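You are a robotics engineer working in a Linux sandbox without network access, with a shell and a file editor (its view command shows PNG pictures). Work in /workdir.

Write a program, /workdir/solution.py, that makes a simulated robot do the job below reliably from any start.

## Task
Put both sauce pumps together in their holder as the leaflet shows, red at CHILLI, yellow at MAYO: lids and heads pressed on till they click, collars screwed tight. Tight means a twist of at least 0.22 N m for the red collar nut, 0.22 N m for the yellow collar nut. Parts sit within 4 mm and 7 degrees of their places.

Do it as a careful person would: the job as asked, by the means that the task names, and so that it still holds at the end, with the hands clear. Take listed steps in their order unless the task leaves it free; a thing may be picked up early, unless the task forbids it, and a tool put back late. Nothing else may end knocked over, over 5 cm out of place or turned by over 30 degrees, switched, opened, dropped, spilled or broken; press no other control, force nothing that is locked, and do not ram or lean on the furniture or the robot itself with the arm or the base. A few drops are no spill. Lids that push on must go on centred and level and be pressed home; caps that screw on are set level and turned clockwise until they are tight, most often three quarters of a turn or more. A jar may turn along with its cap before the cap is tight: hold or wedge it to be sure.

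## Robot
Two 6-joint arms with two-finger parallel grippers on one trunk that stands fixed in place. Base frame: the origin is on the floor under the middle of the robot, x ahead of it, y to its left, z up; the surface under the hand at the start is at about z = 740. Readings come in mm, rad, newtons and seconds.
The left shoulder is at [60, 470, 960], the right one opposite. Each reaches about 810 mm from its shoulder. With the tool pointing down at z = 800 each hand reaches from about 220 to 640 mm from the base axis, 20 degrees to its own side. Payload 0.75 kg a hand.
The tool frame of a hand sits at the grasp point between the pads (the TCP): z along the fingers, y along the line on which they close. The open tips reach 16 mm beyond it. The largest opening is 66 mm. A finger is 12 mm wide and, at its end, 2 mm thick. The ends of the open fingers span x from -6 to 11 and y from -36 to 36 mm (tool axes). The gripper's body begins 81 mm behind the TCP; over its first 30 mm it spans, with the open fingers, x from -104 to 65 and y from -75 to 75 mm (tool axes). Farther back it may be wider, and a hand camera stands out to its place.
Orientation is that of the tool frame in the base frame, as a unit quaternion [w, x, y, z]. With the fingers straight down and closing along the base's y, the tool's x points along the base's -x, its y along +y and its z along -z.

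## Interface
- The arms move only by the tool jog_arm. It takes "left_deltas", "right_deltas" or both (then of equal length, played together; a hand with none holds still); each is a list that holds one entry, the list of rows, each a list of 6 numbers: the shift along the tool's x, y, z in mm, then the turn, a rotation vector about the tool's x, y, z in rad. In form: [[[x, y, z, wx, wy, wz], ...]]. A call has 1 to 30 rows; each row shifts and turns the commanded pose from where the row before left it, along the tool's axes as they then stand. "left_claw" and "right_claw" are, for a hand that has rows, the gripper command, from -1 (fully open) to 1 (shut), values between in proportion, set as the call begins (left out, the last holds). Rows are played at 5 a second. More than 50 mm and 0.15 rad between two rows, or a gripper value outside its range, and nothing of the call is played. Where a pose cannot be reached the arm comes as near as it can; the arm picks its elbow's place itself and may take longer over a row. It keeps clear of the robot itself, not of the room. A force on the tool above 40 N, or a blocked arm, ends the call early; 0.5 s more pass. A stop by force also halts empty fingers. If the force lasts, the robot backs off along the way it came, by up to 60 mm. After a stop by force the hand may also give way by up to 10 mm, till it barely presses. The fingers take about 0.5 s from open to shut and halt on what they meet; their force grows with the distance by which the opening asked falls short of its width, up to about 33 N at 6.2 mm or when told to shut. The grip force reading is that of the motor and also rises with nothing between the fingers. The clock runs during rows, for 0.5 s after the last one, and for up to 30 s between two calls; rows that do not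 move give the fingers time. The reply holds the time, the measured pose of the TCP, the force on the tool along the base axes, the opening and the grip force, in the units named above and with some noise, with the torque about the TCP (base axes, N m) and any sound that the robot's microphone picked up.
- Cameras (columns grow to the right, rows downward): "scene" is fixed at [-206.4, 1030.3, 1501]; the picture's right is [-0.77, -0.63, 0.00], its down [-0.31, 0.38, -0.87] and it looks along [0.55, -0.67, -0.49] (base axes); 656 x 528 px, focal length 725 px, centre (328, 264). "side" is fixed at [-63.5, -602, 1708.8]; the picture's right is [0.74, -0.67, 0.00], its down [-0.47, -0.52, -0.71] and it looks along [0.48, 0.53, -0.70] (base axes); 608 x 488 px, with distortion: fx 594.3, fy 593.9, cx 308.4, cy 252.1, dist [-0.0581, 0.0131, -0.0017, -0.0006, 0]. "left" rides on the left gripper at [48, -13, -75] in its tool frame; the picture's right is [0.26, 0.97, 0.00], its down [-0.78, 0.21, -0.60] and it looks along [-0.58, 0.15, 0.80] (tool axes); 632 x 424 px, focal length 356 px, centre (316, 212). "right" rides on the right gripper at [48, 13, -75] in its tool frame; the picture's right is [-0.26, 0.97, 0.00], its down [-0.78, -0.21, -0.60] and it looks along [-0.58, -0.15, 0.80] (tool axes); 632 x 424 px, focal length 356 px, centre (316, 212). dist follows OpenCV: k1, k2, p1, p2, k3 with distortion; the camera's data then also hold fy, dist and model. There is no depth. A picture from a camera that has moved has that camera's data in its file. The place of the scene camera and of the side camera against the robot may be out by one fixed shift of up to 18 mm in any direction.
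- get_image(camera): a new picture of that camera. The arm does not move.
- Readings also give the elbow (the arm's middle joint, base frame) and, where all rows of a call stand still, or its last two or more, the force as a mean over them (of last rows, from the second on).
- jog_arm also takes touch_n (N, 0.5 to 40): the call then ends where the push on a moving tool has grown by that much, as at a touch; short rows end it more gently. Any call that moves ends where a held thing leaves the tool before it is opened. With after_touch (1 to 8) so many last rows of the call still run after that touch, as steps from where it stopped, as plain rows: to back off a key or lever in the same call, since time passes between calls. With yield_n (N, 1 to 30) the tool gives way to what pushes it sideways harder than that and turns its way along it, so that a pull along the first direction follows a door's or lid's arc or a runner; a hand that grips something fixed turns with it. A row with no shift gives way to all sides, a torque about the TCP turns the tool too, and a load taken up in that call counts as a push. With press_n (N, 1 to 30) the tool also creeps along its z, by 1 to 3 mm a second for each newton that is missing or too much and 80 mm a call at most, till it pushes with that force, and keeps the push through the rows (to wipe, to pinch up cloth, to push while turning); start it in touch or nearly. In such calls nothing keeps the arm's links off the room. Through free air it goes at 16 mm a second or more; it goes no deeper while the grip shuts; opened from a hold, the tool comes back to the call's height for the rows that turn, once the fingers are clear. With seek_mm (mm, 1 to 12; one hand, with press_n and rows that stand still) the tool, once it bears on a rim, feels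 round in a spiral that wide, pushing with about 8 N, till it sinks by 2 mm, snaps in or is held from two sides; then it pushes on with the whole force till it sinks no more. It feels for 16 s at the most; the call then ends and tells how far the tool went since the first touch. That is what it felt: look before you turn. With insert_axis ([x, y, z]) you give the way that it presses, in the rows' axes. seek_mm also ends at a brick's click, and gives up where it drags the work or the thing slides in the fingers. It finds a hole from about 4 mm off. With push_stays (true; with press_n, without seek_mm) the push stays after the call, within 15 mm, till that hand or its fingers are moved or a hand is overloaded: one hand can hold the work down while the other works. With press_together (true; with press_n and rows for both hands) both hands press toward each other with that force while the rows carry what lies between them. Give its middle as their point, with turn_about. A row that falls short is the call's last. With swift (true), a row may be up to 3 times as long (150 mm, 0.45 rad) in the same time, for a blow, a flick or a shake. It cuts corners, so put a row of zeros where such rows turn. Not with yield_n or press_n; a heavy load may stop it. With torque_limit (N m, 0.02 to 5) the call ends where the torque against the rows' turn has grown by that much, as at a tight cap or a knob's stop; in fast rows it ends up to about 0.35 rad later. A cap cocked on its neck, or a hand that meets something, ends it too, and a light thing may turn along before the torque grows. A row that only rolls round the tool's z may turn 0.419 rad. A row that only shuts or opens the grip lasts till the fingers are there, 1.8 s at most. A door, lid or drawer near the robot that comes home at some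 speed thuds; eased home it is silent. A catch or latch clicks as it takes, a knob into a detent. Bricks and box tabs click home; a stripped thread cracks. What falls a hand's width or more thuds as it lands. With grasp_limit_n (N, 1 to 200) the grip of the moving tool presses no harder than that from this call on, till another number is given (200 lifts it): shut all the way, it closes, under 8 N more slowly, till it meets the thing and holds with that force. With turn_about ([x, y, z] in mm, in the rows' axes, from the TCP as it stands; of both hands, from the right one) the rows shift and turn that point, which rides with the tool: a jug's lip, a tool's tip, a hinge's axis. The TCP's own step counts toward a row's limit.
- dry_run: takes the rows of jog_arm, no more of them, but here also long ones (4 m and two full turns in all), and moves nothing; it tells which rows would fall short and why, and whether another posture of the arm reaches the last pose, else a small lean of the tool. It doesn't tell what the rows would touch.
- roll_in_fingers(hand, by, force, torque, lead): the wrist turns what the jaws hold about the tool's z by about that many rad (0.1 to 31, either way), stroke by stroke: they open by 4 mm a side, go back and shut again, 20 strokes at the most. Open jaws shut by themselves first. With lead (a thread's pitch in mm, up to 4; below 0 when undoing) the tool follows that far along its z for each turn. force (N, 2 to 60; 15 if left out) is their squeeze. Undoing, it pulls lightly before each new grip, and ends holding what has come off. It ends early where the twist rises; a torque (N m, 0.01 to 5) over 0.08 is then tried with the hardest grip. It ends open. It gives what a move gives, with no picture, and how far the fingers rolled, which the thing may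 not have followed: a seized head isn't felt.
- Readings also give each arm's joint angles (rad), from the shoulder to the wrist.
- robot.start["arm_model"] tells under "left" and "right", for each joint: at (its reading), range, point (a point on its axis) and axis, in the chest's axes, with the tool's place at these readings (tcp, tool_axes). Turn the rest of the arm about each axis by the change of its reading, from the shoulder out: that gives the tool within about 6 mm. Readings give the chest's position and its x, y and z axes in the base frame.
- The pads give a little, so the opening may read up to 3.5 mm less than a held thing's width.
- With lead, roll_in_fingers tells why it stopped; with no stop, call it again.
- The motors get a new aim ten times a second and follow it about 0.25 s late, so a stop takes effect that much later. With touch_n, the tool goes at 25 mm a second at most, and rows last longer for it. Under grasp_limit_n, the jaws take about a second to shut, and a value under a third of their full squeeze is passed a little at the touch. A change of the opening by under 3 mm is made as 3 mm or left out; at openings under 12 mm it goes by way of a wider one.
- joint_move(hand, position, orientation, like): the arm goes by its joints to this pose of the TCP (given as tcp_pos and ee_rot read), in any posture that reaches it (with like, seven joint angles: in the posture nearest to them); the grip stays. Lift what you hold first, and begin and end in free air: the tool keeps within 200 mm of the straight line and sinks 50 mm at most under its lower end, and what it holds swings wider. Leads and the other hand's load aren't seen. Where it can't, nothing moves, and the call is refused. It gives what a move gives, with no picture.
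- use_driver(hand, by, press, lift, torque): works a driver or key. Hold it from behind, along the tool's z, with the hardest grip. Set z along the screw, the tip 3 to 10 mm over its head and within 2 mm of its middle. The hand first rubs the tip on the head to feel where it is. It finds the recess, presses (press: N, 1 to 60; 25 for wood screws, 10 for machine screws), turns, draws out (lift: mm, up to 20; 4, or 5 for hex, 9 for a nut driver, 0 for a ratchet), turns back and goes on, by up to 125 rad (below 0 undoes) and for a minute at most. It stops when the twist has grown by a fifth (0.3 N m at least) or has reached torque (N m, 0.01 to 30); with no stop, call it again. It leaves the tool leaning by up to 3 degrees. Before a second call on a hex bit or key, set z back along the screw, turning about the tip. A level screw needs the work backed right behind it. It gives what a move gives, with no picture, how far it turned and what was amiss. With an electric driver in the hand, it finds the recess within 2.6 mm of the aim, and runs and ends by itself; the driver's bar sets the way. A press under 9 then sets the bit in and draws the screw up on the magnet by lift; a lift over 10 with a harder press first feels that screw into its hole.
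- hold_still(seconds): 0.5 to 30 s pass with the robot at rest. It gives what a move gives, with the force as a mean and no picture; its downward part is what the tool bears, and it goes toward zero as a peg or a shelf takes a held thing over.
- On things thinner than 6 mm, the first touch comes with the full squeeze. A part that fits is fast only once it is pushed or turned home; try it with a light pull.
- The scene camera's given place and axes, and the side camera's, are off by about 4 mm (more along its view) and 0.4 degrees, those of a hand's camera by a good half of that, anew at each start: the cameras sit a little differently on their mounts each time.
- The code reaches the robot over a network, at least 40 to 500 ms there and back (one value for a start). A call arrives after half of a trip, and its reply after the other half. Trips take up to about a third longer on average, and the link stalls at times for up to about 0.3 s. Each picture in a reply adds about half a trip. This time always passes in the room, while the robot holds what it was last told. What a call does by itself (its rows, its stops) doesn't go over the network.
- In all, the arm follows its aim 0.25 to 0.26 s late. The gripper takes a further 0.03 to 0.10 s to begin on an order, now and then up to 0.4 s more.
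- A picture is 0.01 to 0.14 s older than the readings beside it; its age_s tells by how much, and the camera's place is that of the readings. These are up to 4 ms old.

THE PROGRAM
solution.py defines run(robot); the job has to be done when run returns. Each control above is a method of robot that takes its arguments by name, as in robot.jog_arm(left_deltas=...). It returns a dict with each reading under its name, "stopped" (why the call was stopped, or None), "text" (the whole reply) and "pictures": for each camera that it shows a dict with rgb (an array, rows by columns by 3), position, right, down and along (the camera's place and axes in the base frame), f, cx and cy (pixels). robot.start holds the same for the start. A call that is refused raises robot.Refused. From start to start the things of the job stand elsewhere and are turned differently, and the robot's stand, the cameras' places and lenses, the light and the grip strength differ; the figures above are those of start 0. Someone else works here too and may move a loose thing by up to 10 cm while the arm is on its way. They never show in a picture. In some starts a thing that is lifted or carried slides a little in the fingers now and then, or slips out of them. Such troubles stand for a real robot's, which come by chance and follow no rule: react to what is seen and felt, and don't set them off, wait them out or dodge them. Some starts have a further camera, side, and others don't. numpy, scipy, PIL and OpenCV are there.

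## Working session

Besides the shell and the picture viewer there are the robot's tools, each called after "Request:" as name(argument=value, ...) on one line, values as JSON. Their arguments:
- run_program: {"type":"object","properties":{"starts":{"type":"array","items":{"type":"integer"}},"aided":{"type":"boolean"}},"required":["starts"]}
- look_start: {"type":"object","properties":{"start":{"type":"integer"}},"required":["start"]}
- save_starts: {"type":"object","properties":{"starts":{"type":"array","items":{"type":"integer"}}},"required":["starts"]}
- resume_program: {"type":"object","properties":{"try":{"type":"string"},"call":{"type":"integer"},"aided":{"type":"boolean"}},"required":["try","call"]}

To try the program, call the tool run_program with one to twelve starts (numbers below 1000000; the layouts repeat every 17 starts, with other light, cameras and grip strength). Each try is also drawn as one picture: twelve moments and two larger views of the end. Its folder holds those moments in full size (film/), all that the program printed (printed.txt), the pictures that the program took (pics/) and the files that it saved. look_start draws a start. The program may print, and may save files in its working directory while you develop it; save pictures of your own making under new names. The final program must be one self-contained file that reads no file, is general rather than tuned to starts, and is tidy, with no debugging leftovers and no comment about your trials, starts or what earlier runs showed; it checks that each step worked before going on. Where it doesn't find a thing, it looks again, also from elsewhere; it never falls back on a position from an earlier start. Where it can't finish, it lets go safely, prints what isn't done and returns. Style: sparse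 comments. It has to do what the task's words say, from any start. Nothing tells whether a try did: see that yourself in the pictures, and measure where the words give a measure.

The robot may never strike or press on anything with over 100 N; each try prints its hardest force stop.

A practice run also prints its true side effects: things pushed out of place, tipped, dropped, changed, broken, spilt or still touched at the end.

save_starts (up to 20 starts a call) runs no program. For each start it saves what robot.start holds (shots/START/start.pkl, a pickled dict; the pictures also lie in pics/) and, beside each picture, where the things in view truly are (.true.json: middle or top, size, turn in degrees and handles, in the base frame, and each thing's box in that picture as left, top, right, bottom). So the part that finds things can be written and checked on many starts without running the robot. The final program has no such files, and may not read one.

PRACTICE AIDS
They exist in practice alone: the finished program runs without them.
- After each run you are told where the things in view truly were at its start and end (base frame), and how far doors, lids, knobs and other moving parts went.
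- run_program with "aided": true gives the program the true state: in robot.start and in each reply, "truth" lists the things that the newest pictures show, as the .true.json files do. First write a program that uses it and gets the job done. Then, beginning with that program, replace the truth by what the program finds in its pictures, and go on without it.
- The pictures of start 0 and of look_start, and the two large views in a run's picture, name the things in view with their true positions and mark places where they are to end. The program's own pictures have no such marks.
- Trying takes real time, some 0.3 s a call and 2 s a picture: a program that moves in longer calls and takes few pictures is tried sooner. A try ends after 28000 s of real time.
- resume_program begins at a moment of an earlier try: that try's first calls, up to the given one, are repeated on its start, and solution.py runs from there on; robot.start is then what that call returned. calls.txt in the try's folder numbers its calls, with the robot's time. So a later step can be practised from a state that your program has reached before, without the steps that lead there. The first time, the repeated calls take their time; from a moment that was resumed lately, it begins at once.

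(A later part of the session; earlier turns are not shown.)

```bash
cd /workdir && cat tools/tw.py; for n in 1107 1174 1250 1393 1600; do echo == $n; python3 tools/tw.py 045_start205 $n; done; for n in 1160 1225 1308 1453 1860 1921 1980; do echo == 206 $n; python3 tools/tw.py 044_start206 $n; done
```

```text
import sys; sys.path.insert(0,'tools')
from dev import *
import re
d=sys.argv[1];A=mkarms();D=pickle.load(open(sorted(glob.glob(f'runs/{d}/dbg/*.pkl'))[-1],'rb'));L={}
for a,e in zip(A.values(),D['errors']): a.errors=e
for l in open(f'runs/{d}/log.txt'):
    w=l.split()
    if len(w)>1 and w[1]=='>': L[int(w[0])]=[int(x) for x in re.findall(r' y(-?\d+)',l)]
    if len(w)>1 and w[1] in('begin','touch'): L[-int(w[0])]=' '.join(w)
row=[];k=0
for c in pickle.load(open(f'runs/{d}/calls.pkl','rb')):
    if 'twists' in c['by']:
        R=A[c['h']].true_tool(c['q'])[:3,:3];row.append((c['n'],int(100*(c['M']+np.cross(c['F'],R@PADS)/1000)[2]),c['w'],c['F']))
    elif row:
        print(row[0][0],row[-1][2],*[r[1] for r in row],'lid,nut',L.get(row[0][0]-1),L.get(row[-1][0]),row[-1][3].round());row=[];k+=1
        if k>=int(sys.argv[2]): break
    if 'bear_down' in c['by'] and 'tighten' in c['by']: print(c['F'].round(),end='')
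    if -c['n'] in L: print(L[-c['n']])
== 1107
1006 begin red nut (10) right -90 lean 24
1121 touch (14) left lean 41
[ 0. -1.  9.][ 2. -2. 15.][-1.  4. 16.][ 3. -5. 12.][-1.  3. 20.][-2.  3. 23.][-3.  3. 25.][-2.  2. 24.]1141 begin red nut (12) right -20 lean 40
1142 65.7 6 14 16 7 11 0 10 8 lid,nut [-180, 177] [-180, 177] [ 5.  2. -1.]
1155 49.8 25 30 32 31 35 34 37 38 lid,nut [-180, 177] [175, 164] [10.  6.  2.]
1190 touch (16) left lean 49
[ 2. -2.  9.][ 2. -4. 13.][-0.  2. 14.][-2.  3. 16.][ 2. -2. 15.][-1.  1. 24.][-2.  2. 27.][-2.  1. 27.]1212 begin red nut (14) right -30 lean 40
1213 66.0 3 9 7 10 9 6 7 8 10 7 7 lid,nut [175, 164] [175, 164] [ 5.  2. -2.]
1228 49.8 -5 28 28 27 30 30 25 25 24 26 26 lid,nut [175, 164] [149, 135] [3. 0. 3.]
1268 touch (18) left lean 41
[1. 0. 9.][ 1.  0. 13.][-3.  2. 17.][ 2. -5. 12.][ 3. -4. 14.][ 1. -1. 18.][-0.  1. 25.][-0.  0. 25.]1282 begin red nut (6) right -20 lean 40
1283 65.7 -1 9 5 15 9 15 12 12 lid,nut [149, 136] [149, 136] [ 5.  3. -1.]
1295 51.0 16 38 40 37 36 40 41 44 lid,nut [149, 135] [138, 124] [9. 6. 1.]
1334 touch (20) left lean 49
[ 1. -3.  9.][ 0. -2. 12.][-1.  2. 14.][-1.  3. 16.][-1.  1. 20.][ 1. -3. 25.][ 1. -4. 26.][-1. -1. 28.]1355 begin red nut (13) right -30 lean 40
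1356 66.0 1 9 12 9 6 10 9 5 8 5 5 lid,nut [139, 124] [139, 125] [ 5.  3. -2.]
1371 49.5 21 22 29 21 24 25 28 28 25 24 30 lid,nut [140, 125] [120, 105] [6. 4. 1.]
1410 touch (17) left lean 40
[ 1. -1. 12.][-1.  1. 12.][-2.  2. 14.][-3.  3. 17.][ 2. -3. 24.][ 2. -6. 27.][ 2. -4. 28.][ 2. -3. 28.]1427 begin red nut (9) right -30 lean 48
1428 65.4 10 11 12 11 7 14 12 10 11 13 9 lid,nut [121, 105] [121, 106] [ 4.  2. -2.]
1444 49.5 18 32 38 47 40 40 38 39 lid,nut [121, 106] [102, 86] [5. 2. 3.]
1480 touch (17) left lean 49
[-0.  0.  8.][-1.  1. 14.][-1.  1. 18.][-2.  3. 20.][-1.  3. 24.][-2.  4. 27.][ 1. -3. 17.][-2.  3. 26.]1500 begin red nut (12) right -30 lean 40
1501 65.7 1 4 2 6 8 5 8 8 6 8 7 lid,nut [102, 86] [102, 86] [ 6.  2. -1.]
1515 50.4 14 25 30 31 28 25 27 27 lid,nut [102, 87] [89, 73] [7. 4. 3.]
1553 touch (19) left lean 41
[ 1. -1.  8.][-1.  1. 12.][-0.  1. 18.][ 0.  2. 19.][-2.  3. 26.][-0.  0. 27.][ 2. -3. 27.][ 1. -2. 29.]1568 begin red nut (7) right -20 lean 40
1569 60.0 -3 10 13 13 13 9 9 12 lid,nut [90, 74] [90, 74] [ 4.  2. -1.]
1581 51.0 14 37 33 43 42 41 40 lid,nut [90, 74] [80, 63] [5. 5. 0.]
1611 touch (11) right lean 40
[ 5.  0. 11.][-1. -1. 12.][-7. -4. 15.][-1. -2. 16.][-4. -3. 22.][-2. -2. 26.][ 0. -2. 26.][-3. -2. 25.]1629 begin red nut (10) left -30 lean 40
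1630 66.0 2 5 5 7 5 3 4 -2 2 4 3 lid,nut [82, 65] [83, 66] [-5.  4. -0.]
1644 49.5 7 28 26 32 34 40 51 lid,nut [83, 66] [79, 62] [-6.  6.  9.]
1766 begin yellow nut (13) left -100 lean 33
1868 touch (14) right lean 41
[-0.  1. 10.][-6. -6. 15.][ 1.  5. 10.][-3. -3. 19.][-3. -2. 20.][-0.  2. 29.][-0.  3. 29.][-0.  2. 29.]1883 begin yellow nut (7) left -20 lean 40
1884 65.7 -3 13 10 5 14 9 11 5 lid,nut [24, 129] [25, 129] [-7.  4. -0.]
1895 49.5 11 17 11 17 13 12 17 17 lid,nut [25, 130] [26, 110] [-6.  3.  8.]
1908 50.4 11 11 16 24 33 51 48 44 lid,nut [27, 110] [23, 90] [-6.  1.  7.]
== 1174
1006 begin red nut (10) right -90 lean 24
1121 touch (14) left lean 41
[ 0. -1.  9.][ 2. -2. 15.][-1.  4. 16.][ 3. -5. 12.][-1.  3. 20.][-2.  3. 23.][-3.  3. 25.][-2.  2. 24.]1141 begin red nut (12) right -20 lean 40
1142 65.7 6 14 16 7 11 0 10 8 lid,nut [-180, 177] [-180, 177] [ 5.  2. -1.]
1155 49.8 25 30 32 31 35 34 37 38 lid,nut [-180, 177] [175, 164] [10.  6.  2.]
1190 touch (16) left lean 49
[ 2. -2.  9.][ 2. -4. 13.][-0.  2. 14.][-2.  3. 16.][ 2. -2. 15.][-1.  1. 24.][-2.  2. 27.][-2.  1. 27.]1212 begin red nut (14) right -30 lean 40
1213 66.0 3 9 7 10 9 6 7 8 10 7 7 lid,nut [175, 164] [175, 164] [ 5.  2. -2.]
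1228 49.8 -5 28 28 27 30 30 25 25 24 26 26 lid,nut [175, 164] [149, 135] [3. 0. 3.]
1268 touch (18) left lean 41
[1. 0. 9.][ 1.  0. 13.][-3.  2. 17.][ 2. -5. 12.][ 3. -4. 14.][ 1. -1. 18.][-0.  1. 25.][-0.  0. 25.]1282 begin red nut (6) right -20 lean 40
1283 65.7 -1 9 5 15 9 15 12 12 lid,nut [149, 136] [149, 136] [ 5.  3. -1.]
1295 51.0 16 38 40 37 36 40 41 44 lid,nut [149, 135] [138, 124] [9. 6. 1.]
1334 touch (20) left lean 49
[ 1. -3.  9.][ 0. -2. 12.][-1.  2. 14.][-1.  3. 16.][-1.  1. 20.][ 1. -3. 25.][ 1. -4. 26.][-1. -1. 28.]1355 begin red nut (13) right -30 lean 40
1356 66.0 1 9 12 9 6 10 9 5 8 5 5 lid,nut [139, 124] [139, 125] [ 5.  3. -2.]
1371 49.5 21 22 29 21 24 25 28 28 25 24 30 lid,nut [140, 125] [120, 105] [6. 4. 1.]
1410 touch (17) left lean 40
[ 1. -1. 12.][-1.  1. 12.][-2.  2. 14.][-3.  3. 17.][ 2. -3. 24.][ 2. -6. 27.][ 2. -4. 28.][ 2. -3. 28.]1427 begin red nut (9) right -30 lean 48
1428 65.4 10 11 12 11 7 14 12 10 11 13 9 lid,nut [121, 105] [121, 106] [ 4.  2. -2.]
1444 49.5 18 32 38 47 40 40 38 39 lid,nut [121, 106] [102, 86] [5. 2. 3.]
1480 touch (17) left lean 49
[-0.  0.  8.][-1.  1. 14.][-1.  1. 18.][-2.  3. 20.][-1.  3. 24.][-2.  4. 27.][ 1. -3. 17.][-2.  3. 26.]1500 begin red nut (12) right -30 lean 40
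1501 65.7 1 4 2 6 8 5 8 8 6 8 7 lid,nut [102, 86] [102, 86] [ 6.  2. -1.]
1515 50.4 14 25 30 31 28 25 27 27 lid,nut [102, 87] [89, 73] [7. 4. 3.]
1553 touch (19) left lean 41
[ 1. -1.  8.][-1.  1. 12.][-0.  1. 18.][ 0.  2. 19.][-2.  3. 26.][-0.  0. 27.][ 2. -3. 27.][ 1. -2. 29.]1568 begin red nut (7) right -20 lean 40
1569 60.0 -3 10 13 13 13 9 9 12 lid,nut [90, 74] [90, 74] [ 4.  2. -1.]
1581 51.0 14 37 33 43 42 41 40 lid,nut [90, 74] [80, 63] [5. 5. 0.]
1611 touch (11) right lean 40
[ 5.  0. 11.][-1. -1. 12.][-7. -4. 15.][-1. -2. 16.][-4. -3. 22.][-2. -2. 26.][ 0. -2. 26.][-3. -2. 25.]1629 begin red nut (10) left -30 lean 40
1630 66.0 2 5 5 7 5 3 4 -2 2 4 3 lid,nut [82, 65] [83, 66] [-5.  4. -0.]
1644 49.5 7 28 26 32 34 40 51 lid,nut [83, 66] [79, 62] [-6.  6.  9.]
1766 begin yellow nut (13) left -100 lean 33
1868 touch (14) right lean 41
[-0.  1. 10.][-6. -6. 15.][ 1.  5. 10.][-3. -3. 19.][-3. -2. 20.][-0.  2. 29.][-0.  3. 29.][-0.  2. 29.]1883 begin yellow nut (7) left -20 lean 40
1884 65.7 -3 13 10 5 14 9 11 5 lid,nut [24, 129] [25, 129] [-7.  4. -0.]
1895 49.5 11 17 11 17 13 12 17 17 lid,nut [25, 130] [26, 110] [-6.  3.  8.]
1908 50.4 11 11 16 24 33 51 48 44 lid,nut [27, 110] [23, 90] [-6.  1.  7.]
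== 1250
1006 begin red nut (10) right -90 lean 24
1121 touch (14) left lean 41
[ 0. -1.  9.][ 2. -2. 15.][-1.  4. 16.][ 3. -5. 12.][-1.  3. 20.][-2.  3. 23.][-3.  3. 25.][-2.  2. 24.]1141 begin red nut (12) right -20 lean 40
1142 65.7 6 14 16 7 11 0 10 8 lid,nut [-180, 177] [-180, 177] [ 5.  2. -1.]
1155 49.8 25 30 32 31 35 34 37 38 lid,nut [-180, 177] [175, 164] [10.  6.  2.]
1190 touch (16) left lean 49
[ 2. -2.  9.][ 2. -4. 13.][-0.  2. 14.][-2.  3. 16.][ 2. -2. 15.][-1.  1. 24.][-2.  2. 27.][-2.  1. 27.]1212 begin red nut (14) right -30 lean 40
1213 66.0 3 9 7 10 9 6 7 8 10 7 7 lid,nut [175, 164] [175, 164] [ 5.  2. -2.]
1228 49.8 -5 28 28 27 30 30 25 25 24 26 26 lid,nut [175, 164] [149, 135] [3. 0. 3.]
1268 touch (18) left lean 41
[1. 0. 9.][ 1.  0. 13.][-3.  2. 17.][ 2. -5. 12.][ 3. -4. 14.][ 1. -1. 18.][-0.  1. 25.][-0.  0. 25.]1282 begin red nut (6) right -20 lean 40
1283 65.7 -1 9 5 15 9 15 12 12 lid,nut [149, 136] [149, 136] [ 5.  3. -1.]
1295 51.0 16 38 40 37 36 40 41 44 lid,nut [149, 135] [138, 124] [9. 6. 1.]
1334 touch (20) left lean 49
[ 1. -3.  9.][ 0. -2. 12.][-1.  2. 14.][-1.  3. 16.][-1.  1. 20.][ 1. -3. 25.][ 1. -4. 26.][-1. -1. 28.]1355 begin red nut (13) right -30 lean 40
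1356 66.0 1 9 12 9 6 10 9 5 8 5 5 lid,nut [139, 124] [139, 125] [ 5.  3. -2.]
1371 49.5 21 22 29 21 24 25 28 28 25 24 30 lid,nut [140, 125] [120, 105] [6. 4. 1.]
1410 touch (17) left lean 40
[ 1. -1. 12.][-1.  1. 12.][-2.  2. 14.][-3.  3. 17.][ 2. -3. 24.][ 2. -6. 27.][ 2. -4. 28.][ 2. -3. 28.]1427 begin red nut (9) right -30 lean 48
1428 65.4 10 11 12 11 7 14 12 10 11 13 9 lid,nut [121, 105] [121, 106] [ 4.  2. -2.]
1444 49.5 18 32 38 47 40 40 38 39 lid,nut [121, 106] [102, 86] [5. 2. 3.]
1480 touch (17) left lean 49
[-0.  0.  8.][-1.  1. 14.][-1.  1. 18.][-2.  3. 20.][-1.  3. 24.][-2.  4. 27.][ 1. -3. 17.][-2.  3. 26.]1500 begin red nut (12) right -30 lean 40
1501 65.7 1 4 2 6 8 5 8 8 6 8 7 lid,nut [102, 86] [102, 86] [ 6.  2. -1.]
1515 50.4 14 25 30 31 28 25 27 27 lid,nut [102, 87] [89, 73] [7. 4. 3.]
1553 touch (19) left lean 41
[ 1. -1.  8.][-1.  1. 12.][-0.  1. 18.][ 0.  2. 19.][-2.  3. 26.][-0.  0. 27.][ 2. -3. 27.][ 1. -2. 29.]1568 begin red nut (7) right -20 lean 40
1569 60.0 -3 10 13 13 13 9 9 12 lid,nut [90, 74] [90, 74] [ 4.  2. -1.]
1581 51.0 14 37 33 43 42 41 40 lid,nut [90, 74] [80, 63] [5. 5. 0.]
1611 touch (11) right lean 40
[ 5.  0. 11.][-1. -1. 12.][-7. -4. 15.][-1. -2. 16.][-4. -3. 22.][-2. -2. 26.][ 0. -2. 26.][-3. -2. 25.]1629 begin red nut (10) left -30 lean 40
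1630 66.0 2 5 5 7 5 3 4 -2 2 4 3 lid,nut [82, 65] [83, 66] [-5.  4. -0.]
1644 49.5 7 28 26 32 34 40 51 lid,nut [83, 66] [79, 62] [-6.  6.  9.]
1766 begin yellow nut (13) left -100 lean 33
1868 touch (14) right lean 41
[-0.  1. 10.][-6. -6. 15.][ 1.  5. 10.][-3. -3. 19.][-3. -2. 20.][-0.  2. 29.][-0.  3. 29.][-0.  2. 29.]1883 begin yellow nut (7) left -20 lean 40
1884 65.7 -3 13 10 5 14 9 11 5 lid,nut [24, 129] [25, 129] [-7.  4. -0.]
1895 49.5 11 17 11 17 13 12 17 17 lid,nut [25, 130] [26, 110] [-6.  3.  8.]
1908 50.4 11 11 16 24 33 51 48 44 lid,nut [27, 110] [23, 90] [-6.  1.  7.]
== 1393
1006 begin red nut (10) right -90 lean 24
1121 touch (14) left lean 41
[ 0. -1.  9.][ 2. -2. 15.][-1.  4. 16.][ 3. -5. 12.][-1.  3. 20.][-2.  3. 23.][-3.  3. 25.][-2.  2. 24.]1141 begin red nut (12) right -20 lean 40
1142 65.7 6 14 16 7 11 0 10 8 lid,nut [-180, 177] [-180, 177] [ 5.  2. -1.]
1155 49.8 25 30 32 31 35 34 37 38 lid,nut [-180, 177] [175, 164] [10.  6.  2.]
1190 touch (16) left lean 49
[ 2. -2.  9.][ 2. -4. 13.][-0.  2. 14.][-2.  3. 16.][ 2. -2. 15.][-1.  1. 24.][-2.  2. 27.][-2.  1. 27.]1212 begin red nut (14) right -30 lean 40
1213 66.0 3 9 7 10 9 6 7 8 10 7 7 lid,nut [175, 164] [175, 164] [ 5.  2. -2.]
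1228 49.8 -5 28 28 27 30 30 25 25 24 26 26 lid,nut [175, 164] [149, 135] [3. 0. 3.]
1268 touch (18) left lean 41
[1. 0. 9.][ 1.  0. 13.][-3.  2. 17.][ 2. -5. 12.][ 3. -4. 14.][ 1. -1. 18.][-0.  1. 25.][-0.  0. 25.]1282 begin red nut (6) right -20 lean 40
1283 65.7 -1 9 5 15 9 15 12 12 lid,nut [149, 136] [149, 136] [ 5.  3. -1.]
1295 51.0 16 38 40 37 36 40 41 44 lid,nut [149, 135] [138, 124] [9. 6. 1.]
1334 touch (20) left lean 49
[ 1. -3.  9.][ 0. -2. 12.][-1.  2. 14.][-1.  3. 16.][-1.  1. 20.][ 1. -3. 25.][ 1. -4. 26.][-1. -1. 28.]1355 begin red nut (13) right -30 lean 40
1356 66.0 1 9 12 9 6 10 9 5 8 5 5 lid,nut [139, 124] [139, 125] [ 5.  3. -2.]
1371 49.5 21 22 29 21 24 25 28 28 25 24 30 lid,nut [140, 125] [120, 105] [6. 4. 1.]
1410 touch (17) left lean 40
[ 1. -1. 12.][-1.  1. 12.][-2.  2. 14.][-3.  3. 17.][ 2. -3. 24.][ 2. -6. 27.][ 2. -4. 28.][ 2. -3. 28.]1427 begin red nut (9) right -30 lean 48
1428 65.4 10 11 12 11 7 14 12 10 11 13 9 lid,nut [121, 105] [121, 106] [ 4.  2. -2.]
1444 49.5 18 32 38 47 40 40 38 39 lid,nut [121, 106] [102, 86] [5. 2. 3.]
1480 touch (17) left lean 49
[-0.  0.  8.][-1.  1. 14.][-1.  1. 18.][-2.  3. 20.][-1.  3. 24.][-2.  4. 27.][ 1. -3. 17.][-2.  3. 26.]1500 begin red nut (12) right -30 lean 40
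1501 65.7 1 4 2 6 8 5 8 8 6 8 7 lid,nut [102, 86] [102, 86] [ 6.  2. -1.]
1515 50.4 14 25 30 31 28 25 27 27 lid,nut [102, 87] [89, 73] [7. 4. 3.]
1553 touch (19) left lean 41
[ 1. -1.  8.][-1.  1. 12.][-0.  1. 18.][ 0.  2. 19.][-2.  3. 26.][-0.  0. 27.][ 2. -3. 27.][ 1. -2. 29.]1568 begin red nut (7) right -20 lean 40
1569 60.0 -3 10 13 13 13 9 9 12 lid,nut [90, 74] [90, 74] [ 4.  2. -1.]
1581 51.0 14 37 33 43 42 41 40 lid,nut [90, 74] [80, 63] [5. 5. 0.]
1611 touch (11) right lean 40
[ 5.  0. 11.][-1. -1. 12.][-7. -4. 15.][-1. -2. 16.][-4. -3. 22.][-2. -2. 26.][ 0. -2. 26.][-3. -2. 25.]1629 begin red nut (10) left -30 lean 40
1630 66.0 2 5 5 7 5 3 4 -2 2 4 3 lid,nut [82, 65] [83, 66] [-5.  4. -0.]
1644 49.5 7 28 26 32 34 40 51 lid,nut [83, 66] [79, 62] [-6.  6.  9.]
1766 begin yellow nut (13) left -100 lean 33
1868 touch (14) right lean 41
[-0.  1. 10.][-6. -6. 15.][ 1.  5. 10.][-3. -3. 19.][-3. -2. 20.][-0.  2. 29.][-0.  3. 29.][-0.  2. 29.]1883 begin yellow nut (7) left -20 lean 40
1884 65.7 -3 13 10 5 14 9 11 5 lid,nut [24, 129] [25, 129] [-7.  4. -0.]
1895 49.5 11 17 11 17 13 12 17 17 lid,nut [25, 130] [26, 110] [-6.  3.  8.]
1908 50.4 11 11 16 24 33 51 48 44 lid,nut [27, 110] [23, 90] [-6.  1.  7.]
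== 1600
1006 begin red nut (10) right -90 lean 24
1121 touch (14) left lean 41
[ 0. -1.  9.][ 2. -2. 15.][-1.  4. 16.][ 3. -5. 12.][-1.  3. 20.][-2.  3. 23.][-3.  3. 25.][-2.  2. 24.]1141 begin red nut (12) right -20 lean 40
1142 65.7 6 14 16 7 11 0 10 8 lid,nut [-180, 177] [-180, 177] [ 5.  2. -1.]
1155 49.8 25 30 32 31 35 34 37 38 lid,nut [-180, 177] [175, 164] [10.  6.  2.]
1190 touch (16) left lean 49
[ 2. -2.  9.][ 2. -4. 13.][-0.  2. 14.][-2.  3. 16.][ 2. -2. 15.][-1.  1. 24.][-2.  2. 27.][-2.  1. 27.]1212 begin red nut (14) right -30 lean 40
1213 66.0 3 9 7 10 9 6 7 8 10 7 7 lid,nut [175, 164] [175, 164] [ 5.  2. -2.]
1228 49.8 -5 28 28 27 30 30 25 25 24 26 26 lid,nut [175, 164] [149, 135] [3. 0. 3.]
1268 touch (18) left lean 41
[1. 0. 9.][ 1.  0. 13.][-3.  2. 17.][ 2. -5. 12.][ 3. -4. 14.][ 1. -1. 18.][-0.  1. 25.][-0.  0. 25.]1282 begin red nut (6) right -20 lean 40
1283 65.7 -1 9 5 15 9 15 12 12 lid,nut [149, 136] [149, 136] [ 5.  3. -1.]
1295 51.0 16 38 40 37 36 40 41 44 lid,nut [149, 135] [138, 124] [9. 6. 1.]
1334 touch (20) left lean 49
[ 1. -3.  9.][ 0. -2. 12.][-1.  2. 14.][-1.  3. 16.][-1.  1. 20.][ 1. -3. 25.][ 1. -4. 26.][-1. -1. 28.]1355 begin red nut (13) right -30 lean 40
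1356 66.0 1 9 12 9 6 10 9 5 8 5 5 lid,nut [139, 124] [139, 125] [ 5.  3. -2.]
1371 49.5 21 22 29 21 24 25 28 28 25 24 30 lid,nut [140, 125] [120, 105] [6. 4. 1.]
1410 touch (17) left lean 40
[ 1. -1. 12.][-1.  1. 12.][-2.  2. 14.][-3.  3. 17.][ 2. -3. 24.][ 2. -6. 27.][ 2. -4. 28.][ 2. -3. 28.]1427 begin red nut (9) right -30 lean 48
1428 65.4 10 11 12 11 7 14 12 10 11 13 9 lid,nut [121, 105] [121, 106] [ 4.  2. -2.]
< truncated lines 200-293 >
...lid,nut [99, -123] [100, -123] [-5.  4.  0.]
2022 49.4 11 32 22 22 18 22 27 38 36 48 49 lid,nut [100, -123] [87, -138] [-4.  0.  5.]
2325 begin yellow head (11) left 50 lean 40
2351 begin yellow head (13) left 4 lean 32
== 206 1308
1027 begin red nut (12) left -180 lean 1
1132 begin red nut (8) left -180 lean 0
1170 touch (10) right lean 49
[-2. -2. 11.][1. 1. 6.][ 3.  2. 11.][-2. -3. 20.][ 1. -1. 23.][ 2.  3. 19.][ 3.  3. 19.][ 2.  2. 20.]1186 begin red nut (8) left -30 lean 15
1187 65.9 -3 6 0 1 3 2 1 0 -1 3 0 lid,nut [170, 9] [169, 8] [-3.  3. -0.]
1201 50.9 6 8 21 19 19 23 18 19 22 31 26 lid,nut [169, 8] [147, -18] [-1.  4.  8.]
1241 touch (16) right lean 49
[-1. -0.  9.][3. 2. 6.][-2. -3. 14.][ 3.  3. 11.][-3. -3. 22.][-4. -4. 24.][ 2.  3. 19.][ 2.  2. 18.]1257 begin red nut (8) left -30 lean 16
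1258 65.8 0 2 1 3 3 5 4 3 1 4 4 lid,nut [147, -18] [147, -17] [-4.  2.  0.]
1273 49.4 11 15 17 16 16 20 22 18 23 30 21 lid,nut [147, -17] [127, -39] [-1.  2.  6.]
1287 49.4 0 23 28 26 31 29 31 31 lid,nut [128, -38] [110, -58] [-5.  4.  7.]
1325 touch (17) right lean 49
[-1.  2.  9.][-1.  2. 14.][-2. -4. 16.][ 0.  2. 12.][-1. -5. 22.][-0.  4. 19.][-0.  0. 20.][-1. -2. 28.]1346 begin red nut (13) left -30 lean 16
1347 65.4 5 5 3 1 1 8 2 1 1 1 4 lid,nut [111, -57] [111, -57] [-4.  3.  0.]
1362 51.0 -5 25 29 27 29 31 32 29 lid,nut [111, -57] [96, -73] [-3.  2.  5.]
1397 touch (16) right lean 48
[-2. -2. 11.][-1. -1. 13.][-2. -3. 17.][ 3.  3. 12.][-0.  1. 16.][-4. -4. 24.][ 4.  2. 18.][-2. -2. 25.]1416 begin red nut (11) left -30 lean 16
1417 65.9 0 0 4 3 2 0 4 5 0 6 3 lid,nut [97, -72] [97, -71] [-5.  2.  0.]
1431 49.4 0 8 25 33 31 28 35 31 33 lid,nut [98, -71] [81, -89] [-4.  2.  7.]
1466 touch (13) right lean 41
[-5. -7. 10.][2. 2. 7.][4. 3. 8.][-6. -8. 19.][ 3.  3. 16.][ 2.  3. 18.][-5. -7. 23.][ 3.  3. 17.]1481 begin red nut (7) left -30 lean 24
1482 65.9 0 5 7 3 -3 1 8 6 2 9 3 lid,nut [82, -87] [82, -87] [-3.  1. -0.]
1496 50.7 18 15 20 26 34 36 37 38 43 lid,nut [83, -87] [63, -108] [-3.  5.  9.]
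1651 begin yellow nut (9) left -50 lean 16
1871 touch (11) right lean 41
[-3. -2. 10.][ 1.  0. 14.][-4. -3. 16.][ 4.  2. 21.][-1. -2. 21.][-2. -2. 23.][-3. -3. 23.][-4. -4. 22.]1885 begin yellow nut (6) left -30 lean 32
1886 65.8 0 3 3 2 5 3 3 4 1 4 4 lid,nut [141, -70] [141, -70] [-6.  3.  0.]
1900 50.4 2 11 19 20 15 25 27 31 37 32 34 lid,nut [142, -70] [122, -99] [-1.  1.  5.]
1930 touch (9) right lean 49
[1. 1. 9.][3. 2. 6.][ 2.  1. 16.][-3. -2. 18.][-2. -2. 20.][ 4.  2. 18.][ 1.  0. 20.][ 2.  0. 19.]1945 begin yellow nut (7) left -30 lean 24
1946 65.9 2 2 6 4 2 5 1 1 4 0 4 lid,nut [123, -99] [123, -99] [-7.  4. -0.]
1960 49.4 16 22 21 24 24 20 29 26 23 28 lid,nut [123, -99] [98, -125] [-4.  2.  7.]
1990 touch (10) right lean 40
[ 1.  1. 12.][ 0.  1. 14.][-0.  1. 16.][-3. -2. 21.][-1. -1. 24.][-1. -1. 27.][-1. -1. 27.][-1. -2. 27.]2006 begin yellow nut (8) left -30 lean 32
2007 65.9 3 5 2 6 5 7 6 5 5 6 5 lid,nut [99, -123] [100, -123] [-5.  4.  0.]
2022 49.4 11 32 22 22 18 22 27 38 36 48 49 lid,nut [100, -123] [87, -138] [-4.  0.  5.]
2325 begin yellow head (11) left 50 lean 40
2351 begin yellow head (13) left 4 lean 32
== 206 1453
1027 begin red nut (12) left -180 lean 1
1132 begin red nut (8) left -180 lean 0
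1170 touch (10) right lean 49
[-2. -2. 11.][1. 1. 6.][ 3.  2. 11.][-2. -3. 20.][ 1. -1. 23.][ 2.  3. 19.][ 3.  3. 19.][ 2.  2. 20.]1186 begin red nut (8) left -30 lean 15
1187 65.9 -3 6 0 1 3 2 1 0 -1 3 0 lid,nut [170, 9] [169, 8] [-3.  3. -0.]
1201 50.9 6 8 21 19 19 23 18 19 22 31 26 lid,nut [169, 8] [147, -18] [-1.  4.  8.]
1241 touch (16) right lean 49
[-1. -0.  9.][3. 2. 6.][-2. -3. 14.][ 3.  3. 11.][-3. -3. 22.][-4. -4. 24.][ 2.  3. 19.][ 2.  2. 18.]1257 begin red nut (8) left -30 lean 16
1258 65.8 0 2 1 3 3 5 4 3 1 4 4 lid,nut [147, -18] [147, -17] [-4.  2.  0.]
1273 49.4 11 15 17 16 16 20 22 18 23 30 21 lid,nut [147, -17] [127, -39] [-1.  2.  6.]
1287 49.4 0 23 28 26 31 29 31 31 lid,nut [128, -38] [110, -58] [-5.  4.  7.]
1325 touch (17) right lean 49
[-1.  2.  9.][-1.  2. 14.][-2. -4. 16.][ 0.  2. 12.][-1. -5. 22.][-0.  4. 19.][-0.  0. 20.][-1. -2. 28.]1346 begin red nut (13) left -30 lean 16
1347 65.4 5 5 3 1 1 8 2 1 1 1 4 lid,nut [111, -57] [111, -57] [-4.  3.  0.]
1362 51.0 -5 25 29 27 29 31 32 29 lid,nut [111, -57] [96, -73] [-3.  2.  5.]
1397 touch (16) right lean 48
[-2. -2. 11.][-1. -1. 13.][-2. -3. 17.][ 3.  3. 12.][-0.  1. 16.][-4. -4. 24.][ 4.  2. 18.][-2. -2. 25.]1416 begin red nut (11) left -30 lean 16
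1417 65.9 0 0 4 3 2 0 4 5 0 6 3 lid,nut [97, -72] [97, -71] [-5.  2.  0.]
1431 49.4 0 8 25 33 31 28 35 31 33 lid,nut [98, -71] [81, -89] [-4.  2.  7.]
1466 touch (13) right lean 41
[-5. -7. 10.][2. 2. 7.][4. 3. 8.][-6. -8. 19.][ 3.  3. 16.][ 2.  3. 18.][-5. -7. 23.][ 3.  3. 17.]1481 begin red nut (7) left -30 lean 24
1482 65.9 0 5 7 3 -3 1 8 6 2 9 3 lid,nut [82, -87] [82, -87] [-3.  1. -0.]
1496 50.7 18 15 20 26 34 36 37 38 43 lid,nut [83, -87] [63, -108] [-3.  5.  9.]
1651 begin yellow nut (9) left -50 lean 16
1871 touch (11) right lean 41
[-3. -2. 10.][ 1.  0. 14.][-4. -3. 16.][ 4.  2. 21.][-1. -2. 21.][-2. -2. 23.][-3. -3. 23.][-4. -4. 22.]1885 begin yellow nut (6) left -30 lean 32
1886 65.8 0 3 3 2 5 3 3 4 1 4 4 lid,nut [141, -70] [141, -70] [-6.  3.  0.]
1900 50.4 2 11 19 20 15 25 27 31 37 32 34 lid,nut [142, -70] [122, -99] [-1.  1.  5.]
1930 touch (9) right lean 49
[1. 1. 9.][3. 2. 6.][ 2.  1. 16.][-3. -2. 18.][-2. -2. 20.][ 4.  2. 18.][ 1.  0. 20.][ 2.  0. 19.]1945 begin yellow nut (7) left -30 lean 24
1946 65.9 2 2 6 4 2 5 1 1 4 0 4 lid,nut [123, -99] [123, -99] [-7.  4. -0.]
1960 49.4 16 22 21 24 24 20 29 26 23 28 lid,nut [123, -99] [98, -125] [-4.  2.  7.]
1990 touch (10) right lean 40
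[ 1.  1. 12.][ 0.  1. 14.][-0.  1. 16.][-3. -2. 21.][-1. -1. 24.][-1. -1. 27.][-1. -1. 27.][-1. -2. 27.]2006 begin yellow nut (8) left -30 lean 32
2007 65.9 3 5 2 6 5 7 6 5 5 6 5 lid,nut [99, -123] [100, -123] [-5.  4.  0.]
2022 49.4 11 32 22 22 18 22 27 38 36 48 49 lid,nut [100, -123] [87, -138] [-4.  0.  5.]
2325 begin yellow head (11) left 50 lean 40
2351 begin yellow head (13) left 4 lean 32
== 206 1860
1027 begin red nut (12) left -180 lean 1
1132 begin red nut (8) left -180 lean 0
1170 touch (10) right lean 49
[-2. -2. 11.][1. 1. 6.][ 3.  2. 11.][-2. -3. 20.][ 1. -1. 23.][ 2.  3. 19.][ 3.  3. 19.][ 2.  2. 20.]1186 begin red nut (8) left -30 lean 15
1187 65.9 -3 6 0 1 3 2 1 0 -1 3 0 lid,nut [170, 9] [169, 8] [-3.  3. -0.]
1201 50.9 6 8 21 19 19 23 18 19 22 31 26 lid,nut [169, 8] [147, -18] [-1.  4.  8.]
1241 touch (16) right lean 49
[-1. -0.  9.][3. 2. 6.][-2. -3. 14.][ 3.  3. 11.][-3. -3. 22.][-4. -4. 24.][ 2.  3. 19.][ 2.  2. 18.]1257 begin red nut (8) left -30 lean 16
1258 65.8 0 2 1 3 3 5 4 3 1 4 4 lid,nut [147, -18] [147, -17] [-4.  2.  0.]
1273 49.4 11 15 17 16 16 20 22 18 23 30 21 lid,nut [147, -17] [127, -39] [-1.  2.  6.]
1287 49.4 0 23 28 26 31 29 31 31 lid,nut [128, -38] [110, -58] [-5.  4.  7.]
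1325 touch (17) right lean 49
[-1.  2.  9.][-1.  2. 14.][-2. -4. 16.][ 0.  2. 12.][-1. -5. 22.][-0.  4. 19.][-0.  0. 20.][-1. -2. 28.]1346 begin red nut (13) left -30 lean 16
1347 65.4 5 5 3 1 1 8 2 1 1 1 4 lid,nut [111, -57] [111, -57] [-4.  3.  0.]
1362 51.0 -5 25 29 27 29 31 32 29 lid,nut [111, -57] [96, -73] [-3.  2.  5.]
1397 touch (16) right lean 48
[-2. -2. 11.][-1. -1. 13.][-2. -3. 17.][ 3.  3. 12.][-0.  1. 16.][-4. -4. 24.][ 4.  2. 18.][-2. -2. 25.]1416 begin red nut (11) left -30 lean 16
1417 65.9 0 0 4 3 2 0 4 5 0 6 3 lid,nut [97, -72] [97, -71] [-5.  2.  0.]
1431 49.4 0 8 25 33 31 28 35 31 33 lid,nut [98, -71] [81, -89] [-4.  2.  7.]
1466 touch (13) right lean 41
[-5. -7. 10.][2. 2. 7.][4. 3. 8.][-6. -8. 19.][ 3.  3. 16.][ 2.  3. 18.][-5. -7. 23.][ 3.  3. 17.]1481 begin red nut (7) left -30 lean 24
1482 65.9 0 5 7 3 -3 1 8 6 2 9 3 lid,nut [82, -87] [82, -87] [-3.  1. -0.]
1496 50.7 18 15 20 26 34 36 37 38 43 lid,nut [83, -87] [63, -108] [-3.  5.  9.]
1651 begin yellow nut (9) left -50 lean 16
1871 touch (11) right lean 41
[-3. -2. 10.][ 1.  0. 14.][-4. -3. 16.][ 4.  2. 21.][-1. -2. 21.][-2. -2. 23.][-3. -3. 23.][-4. -4. 22.]1885 begin yellow nut (6) left -30 lean 32
1886 65.8 0 3 3 2 5 3 3 4 1 4 4 lid,nut [141, -70] [141, -70] [-6.  3.  0.]
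1900 50.4 2 11 19 20 15 25 27 31 37 32 34 lid,nut [142, -70] [122, -99] [-1.  1.  5.]
1930 touch (9) right lean 49
[1. 1. 9.][3. 2. 6.][ 2.  1. 16.][-3. -2. 18.][-2. -2. 20.][ 4.  2. 18.][ 1.  0. 20.][ 2.  0. 19.]1945 begin yellow nut (7) left -30 lean 24
1946 65.9 2 2 6 4 2 5 1 1 4 0 4 lid,nut [123, -99] [123, -99] [-7.  4. -0.]
1960 49.4 16 22 21 24 24 20 29 26 23 28 lid,nut [123, -99] [98, -125] [-4.  2.  7.]
1990 touch (10) right lean 40
[ 1.  1. 12.][ 0.  1. 14.][-0.  1. 16.][-3. -2. 21.][-1. -1. 24.][-1. -1. 27.][-1. -1. 27.][-1. -2. 27.]2006 begin yellow nut (8) left -30 lean 32
2007 65.9 3 5 2 6 5 7 6 5 5 6 5 lid,nut [99, -123] [100, -123] [-5.  4.  0.]
2022 49.4 11 32 22 22 18 22 27 38 36 48 49 lid,nut [100, -123] [87, -138] [-4.  0.  5.]
2325 begin yellow head (11) left 50 lean 40
2351 begin yellow head (13) left 4 lean 32
== 206 1921
1027 begin red nut (12) left -180 lean 1
1132 begin red nut (8) left -180 lean 0
1170 touch (10) right lean 49
[-2. -2. 11.][1. 1. 6.][ 3.  2. 11.][-2. -3. 20.][ 1. -1. 23.][ 2.  3. 19.][ 3.  3. 19.][ 2.  2. 20.]1186 begin red nut (8) left -30 lean 15
1187 65.9 -3 6 0 1 3 2 1 0 -1 3 0 lid,nut [170, 9] [169, 8] [-3.  3. -0.]
1201 50.9 6 8 21 19 19 23 18 19 22 31 26 lid,nut [169, 8] [147, -18] [-1.  4.  8.]
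1241 touch (16) right lean 49
[-1. -0.  9.][3. 2. 6.][-2. -3. 14.][ 3.  3. 11.][-3. -3. 22.][-4. -4. 24.][ 2.  3. 19.][ 2.  2. 18.]1257 begin red nut (8) left -30 lean 16
1258 65.8 0 2 1 3 3 5 4 3 1 4 4 lid,nut [147, -18] [147, -17] [-4.  2.  0.]
1273 49.4 11 15 17 16 16 20 22 18 23 30 21 lid,nut [147, -17] [127, -39] [-1.  2.  6.]
1287 49.4 0 23 28 26 31 29 31 31 lid,nut [128, -38] [110, -58] [-5.  4.  7.]
1325 touch (17) right lean 49
[-1.  2.  9.][-1.  2. 14.][-2. -4. 16.][ 0.  2. 12.][-1. -5. 22.][-0.  4. 19.][-0.  0. 20.][-1. -2. 28.]1346 begin red nut (13) left -30 lean 16
1347 65.4 5 5 3 1 1 8 2 1 1 1 4 lid,nut [111, -57] [111, -57] [-4.  3.  0.]
1362 51.0 -5 25 29 27 29 31 32 29 lid,nut [111, -57] [96, -73] [-3.  2.  5.]
1397 touch (16) right lean 48
[-2. -2. 11.][-1. -1. 13.][-2. -3. 17.][ 3.  3. 12.][-0.  1. 16.][-4. -4. 24.][ 4.  2. 18.][-2. -2. 25.]1416 begin red nut (11) left -30 lean 16
1417 65.9 0 0 4 3 2 0 4 5 0 6 3 lid,nut [97, -72] [97, -71] [-5.  2.  0.]
1431 49.4 0 8 25 33 31 28 35 31 33 lid,nut [98, -71] [81, -89] [-4.  2.  7.]
1466 touch (13) right lean 41
[-5. -7. 10.][2. 2. 7.][4. 3. 8.][-6. -8. 19.][ 3.  3. 16.][ 2.  3. 18.][-5. -7. 23.][ 3.  3. 17.]1481 begin red nut (7) left -30 lean 24
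1482 65.9 0 5 7 3 -3 1 8 6 2 9 3 lid,nut [82, -87] [82, -87] [-3.  1. -0.]
1496 50.7 18 15 20 26 34 36 37 38 43 lid,nut [83, -87] [63, -108] [-3.  5.  9.]
1651 begin yellow nut (9) left -50 lean 16
1871 touch (11) right lean 41
[-3. -2. 10.][ 1.  0. 14.][-4. -3. 16.][ 4.  2. 21.][-1. -2. 21.][-2. -2. 23.][-3. -3. 23.][-4. -4. 22.]1885 begin yellow nut (6) left -30 lean 32
1886 65.8 0 3 3 2 5 3 3 4 1 4 4 lid,nut [141, -70] [141, -70] [-6.  3.  0.]
1900 50.4 2 11 19 20 15 25 27 31 37 32 34 lid,nut [142, -70] [122, -99] [-1.  1.  5.]
1930 touch (9) right lean 49
[1. 1. 9.][3. 2. 6.][ 2.  1. 16.][-3. -2. 18.][-2. -2. 20.][ 4.  2. 18.][ 1.  0. 20.][ 2.  0. 19.]1945 begin yellow nut (7) left -30 lean 24
1946 65.9 2 2 6 4 2 5 1 1 4 0 4 lid,nut [123, -99] [123, -99] [-7.  4. -0.]
1960 49.4 16 22 21 24 24 20 29 26 23 28 lid,nut [123, -99] [98, -125] [-4.  2.  7.]
1990 touch (10) right lean 40
[ 1.  1. 12.][ 0.  1. 14.][-0.  1. 16.][-3. -2. 21.][-1. -1. 24.][-1. -1. 27.][-1. -1. 27.][-1. -2. 27.]2006 begin yellow nut (8) left -30 lean 32
2007 65.9 3 5 2 6 5 7 6 5 5 6 5 lid,nut [99, -123] [100, -123] [-5.  4.  0.]
2022 49.4 11 32 22 22 18 22 27 38 36 48 49 lid,nut [100, -123] [87, -138] [-4.  0.  5.]
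2325 begin yellow head (11) left 50 lean 40
2351 begin yellow head (13) left 4 lean 32
== 206 1980
1027 begin red nut (12) left -180 lean 1
1132 begin red nut (8) left -180 lean 0
1170 touch (10) right lean 49
[-2. -2. 11.][1. 1. 6.][ 3.  2. 11.][-2. -3. 20.][ 1. -1. 23.][ 2.  3. 19.][ 3.  3. 19.][ 2.  2. 20.]1186 begin red nut (8) left -30 lean 15
1187 65.9 -3 6 0 1 3 2 1 0 -1 3 0 lid,nut [170, 9] [169, 8] [-3.  3. -0.]
1201 50.9 6 8 21 19 19 23 18 19 22 31 26 lid,nut [169, 8] [147, -18] [-1.  4.  8.]
1241 touch (16) right lean 49
[-1. -0.  9.][3. 2. 6.][-2. -3. 14.][ 3.  3. 11.][-3. -3. 22.][-4. -4. 24.][ 2.  3. 19.][ 2.  2. 18.]1257 begin red nut (8) left -30 lean 16
1258 65.8 0 2 1 3 3 5 4 3 1 4 4 lid,nut [147, -18] [147, -17] [-4.  2.  0.]
1273 49.4 11 15 17 16 16 20 22 18 23 30 21 lid,nut [147, -17] [127, -39] [-1.  2.  6.]
1287 49.4 0 23 28 26 31 29 31 31 lid,nut [128, -38] [110, -58] [-5.  4.  7.]
1325 touch (17) right lean 49
[-1.  2.  9.][-1.  2. 14.][-2. -4. 16.][ 0.  2. 12.][-1. -5. 22.][-0.  4. 19.][-0.  0. 20.][-1. -2. 28.]1346 begin red nut (13) left -30 lean 16
1347 65.4 5 5 3 1 1 8 2 1 1 1 4 lid,nut [111, -57] [111, -57] [-4.  3.  0.]
1362 51.0 -5 25 29 27 29 31 32 29 lid,nut [111, -57] [96, -73] [-3.  2.  5.]
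1397 touch (16) right lean 48
[-2. -2. 11.][-1. -1. 13.][-2. -3. 17.][ 3.  3. 12.][-0.  1. 16.][-4. -4. 24.][ 4.  2. 18.][-2. -2. 25.]1416 begin red nut (11) left -30 lean 16
1417 65.9 0 0 4 3 2 0 4 5 0 6 3 lid,nut [97, -72] [97, -71] [-5.  2.  0.]
1431 49.4 0 8 25 33 31 28 35 31 33 lid,nut [98, -71] [81, -89] [-4.  2.  7.]
1466 touch (13) right lean 41
[-5. -7. 10.][2. 2. 7.][4. 3. 8.][-6. -8. 19.][ 3.  3. 16.][ 2.  3. 18.][-5. -7. 23.][ 3.  3. 17.]1481 begin red nut (7) left -30 lean 24
1482 65.9 0 5 7 3 -3 1 8 6 2 9 3 lid,nut [82, -87] [82, -87] [-3.  1. -0.]
1496 50.7 18 15 20 26 34 36 37 38 43 lid,nut [83, -87] [63, -108] [-3.  5.  9.]
1651 begin yellow nut (9) left -50 lean 16
1871 touch (11) right lean 41
[-3. -2. 10.][ 1.  0. 14.][-4. -3. 16.][ 4.  2. 21.][-1. -2. 21.][-2. -2. 23.][-3. -3. 23.][-4. -4. 22.]1885 begin yellow nut (6) left -30 lean 32
1886 65.8 0 3 3 2 5 3 3 4 1 4 4 lid,nut [141, -70] [141, -70] [-6.  3.  0.]
1900 50.4 2 11 19 20 15 25 27 31 37 32 34 lid,nut [142, -70] [122, -99] [-1.  1.  5.]
1930 touch (9) right lean 49
[1. 1. 9.][3. 2. 6.][ 2.  1. 16.][-3. -2. 18.][-2. -2. 20.][ 4.  2. 18.][ 1.  0. 20.][ 2.  0. 19.]1945 begin yellow nut (7) left -30 lean 24
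1946 65.9 2 2 6 4 2 5 1 1 4 0 4 lid,nut [123, -99] [123, -99] [-7.  4. -0.]
1960 49.4 16 22 21 24 24 20 29 26 23 28 lid,nut [123, -99] [98, -125] [-4.  2.  7.]
1990 touch (10) right lean 40
[ 1.  1. 12.][ 0.  1. 14.][-0.  1. 16.][-3. -2. 21.][-1. -1. 24.][-1. -1. 27.][-1. -1. 27.][-1. -2. 27.]2006 begin yellow nut (8) left -30 lean 32
2007 65.9 3 5 2 6 5 7 6 5 5 6 5 lid,nut [99, -123] [100, -123] [-5.  4.  0.]
2022 49.4 11 32 22 22 18 22 27 38 36 48 49 lid,nut [100, -123] [87, -138] [-4.  0.  5.]
2325 begin yellow head (11) left 50 lean 40
2351 begin yellow head (13) left 4 lean 32
```

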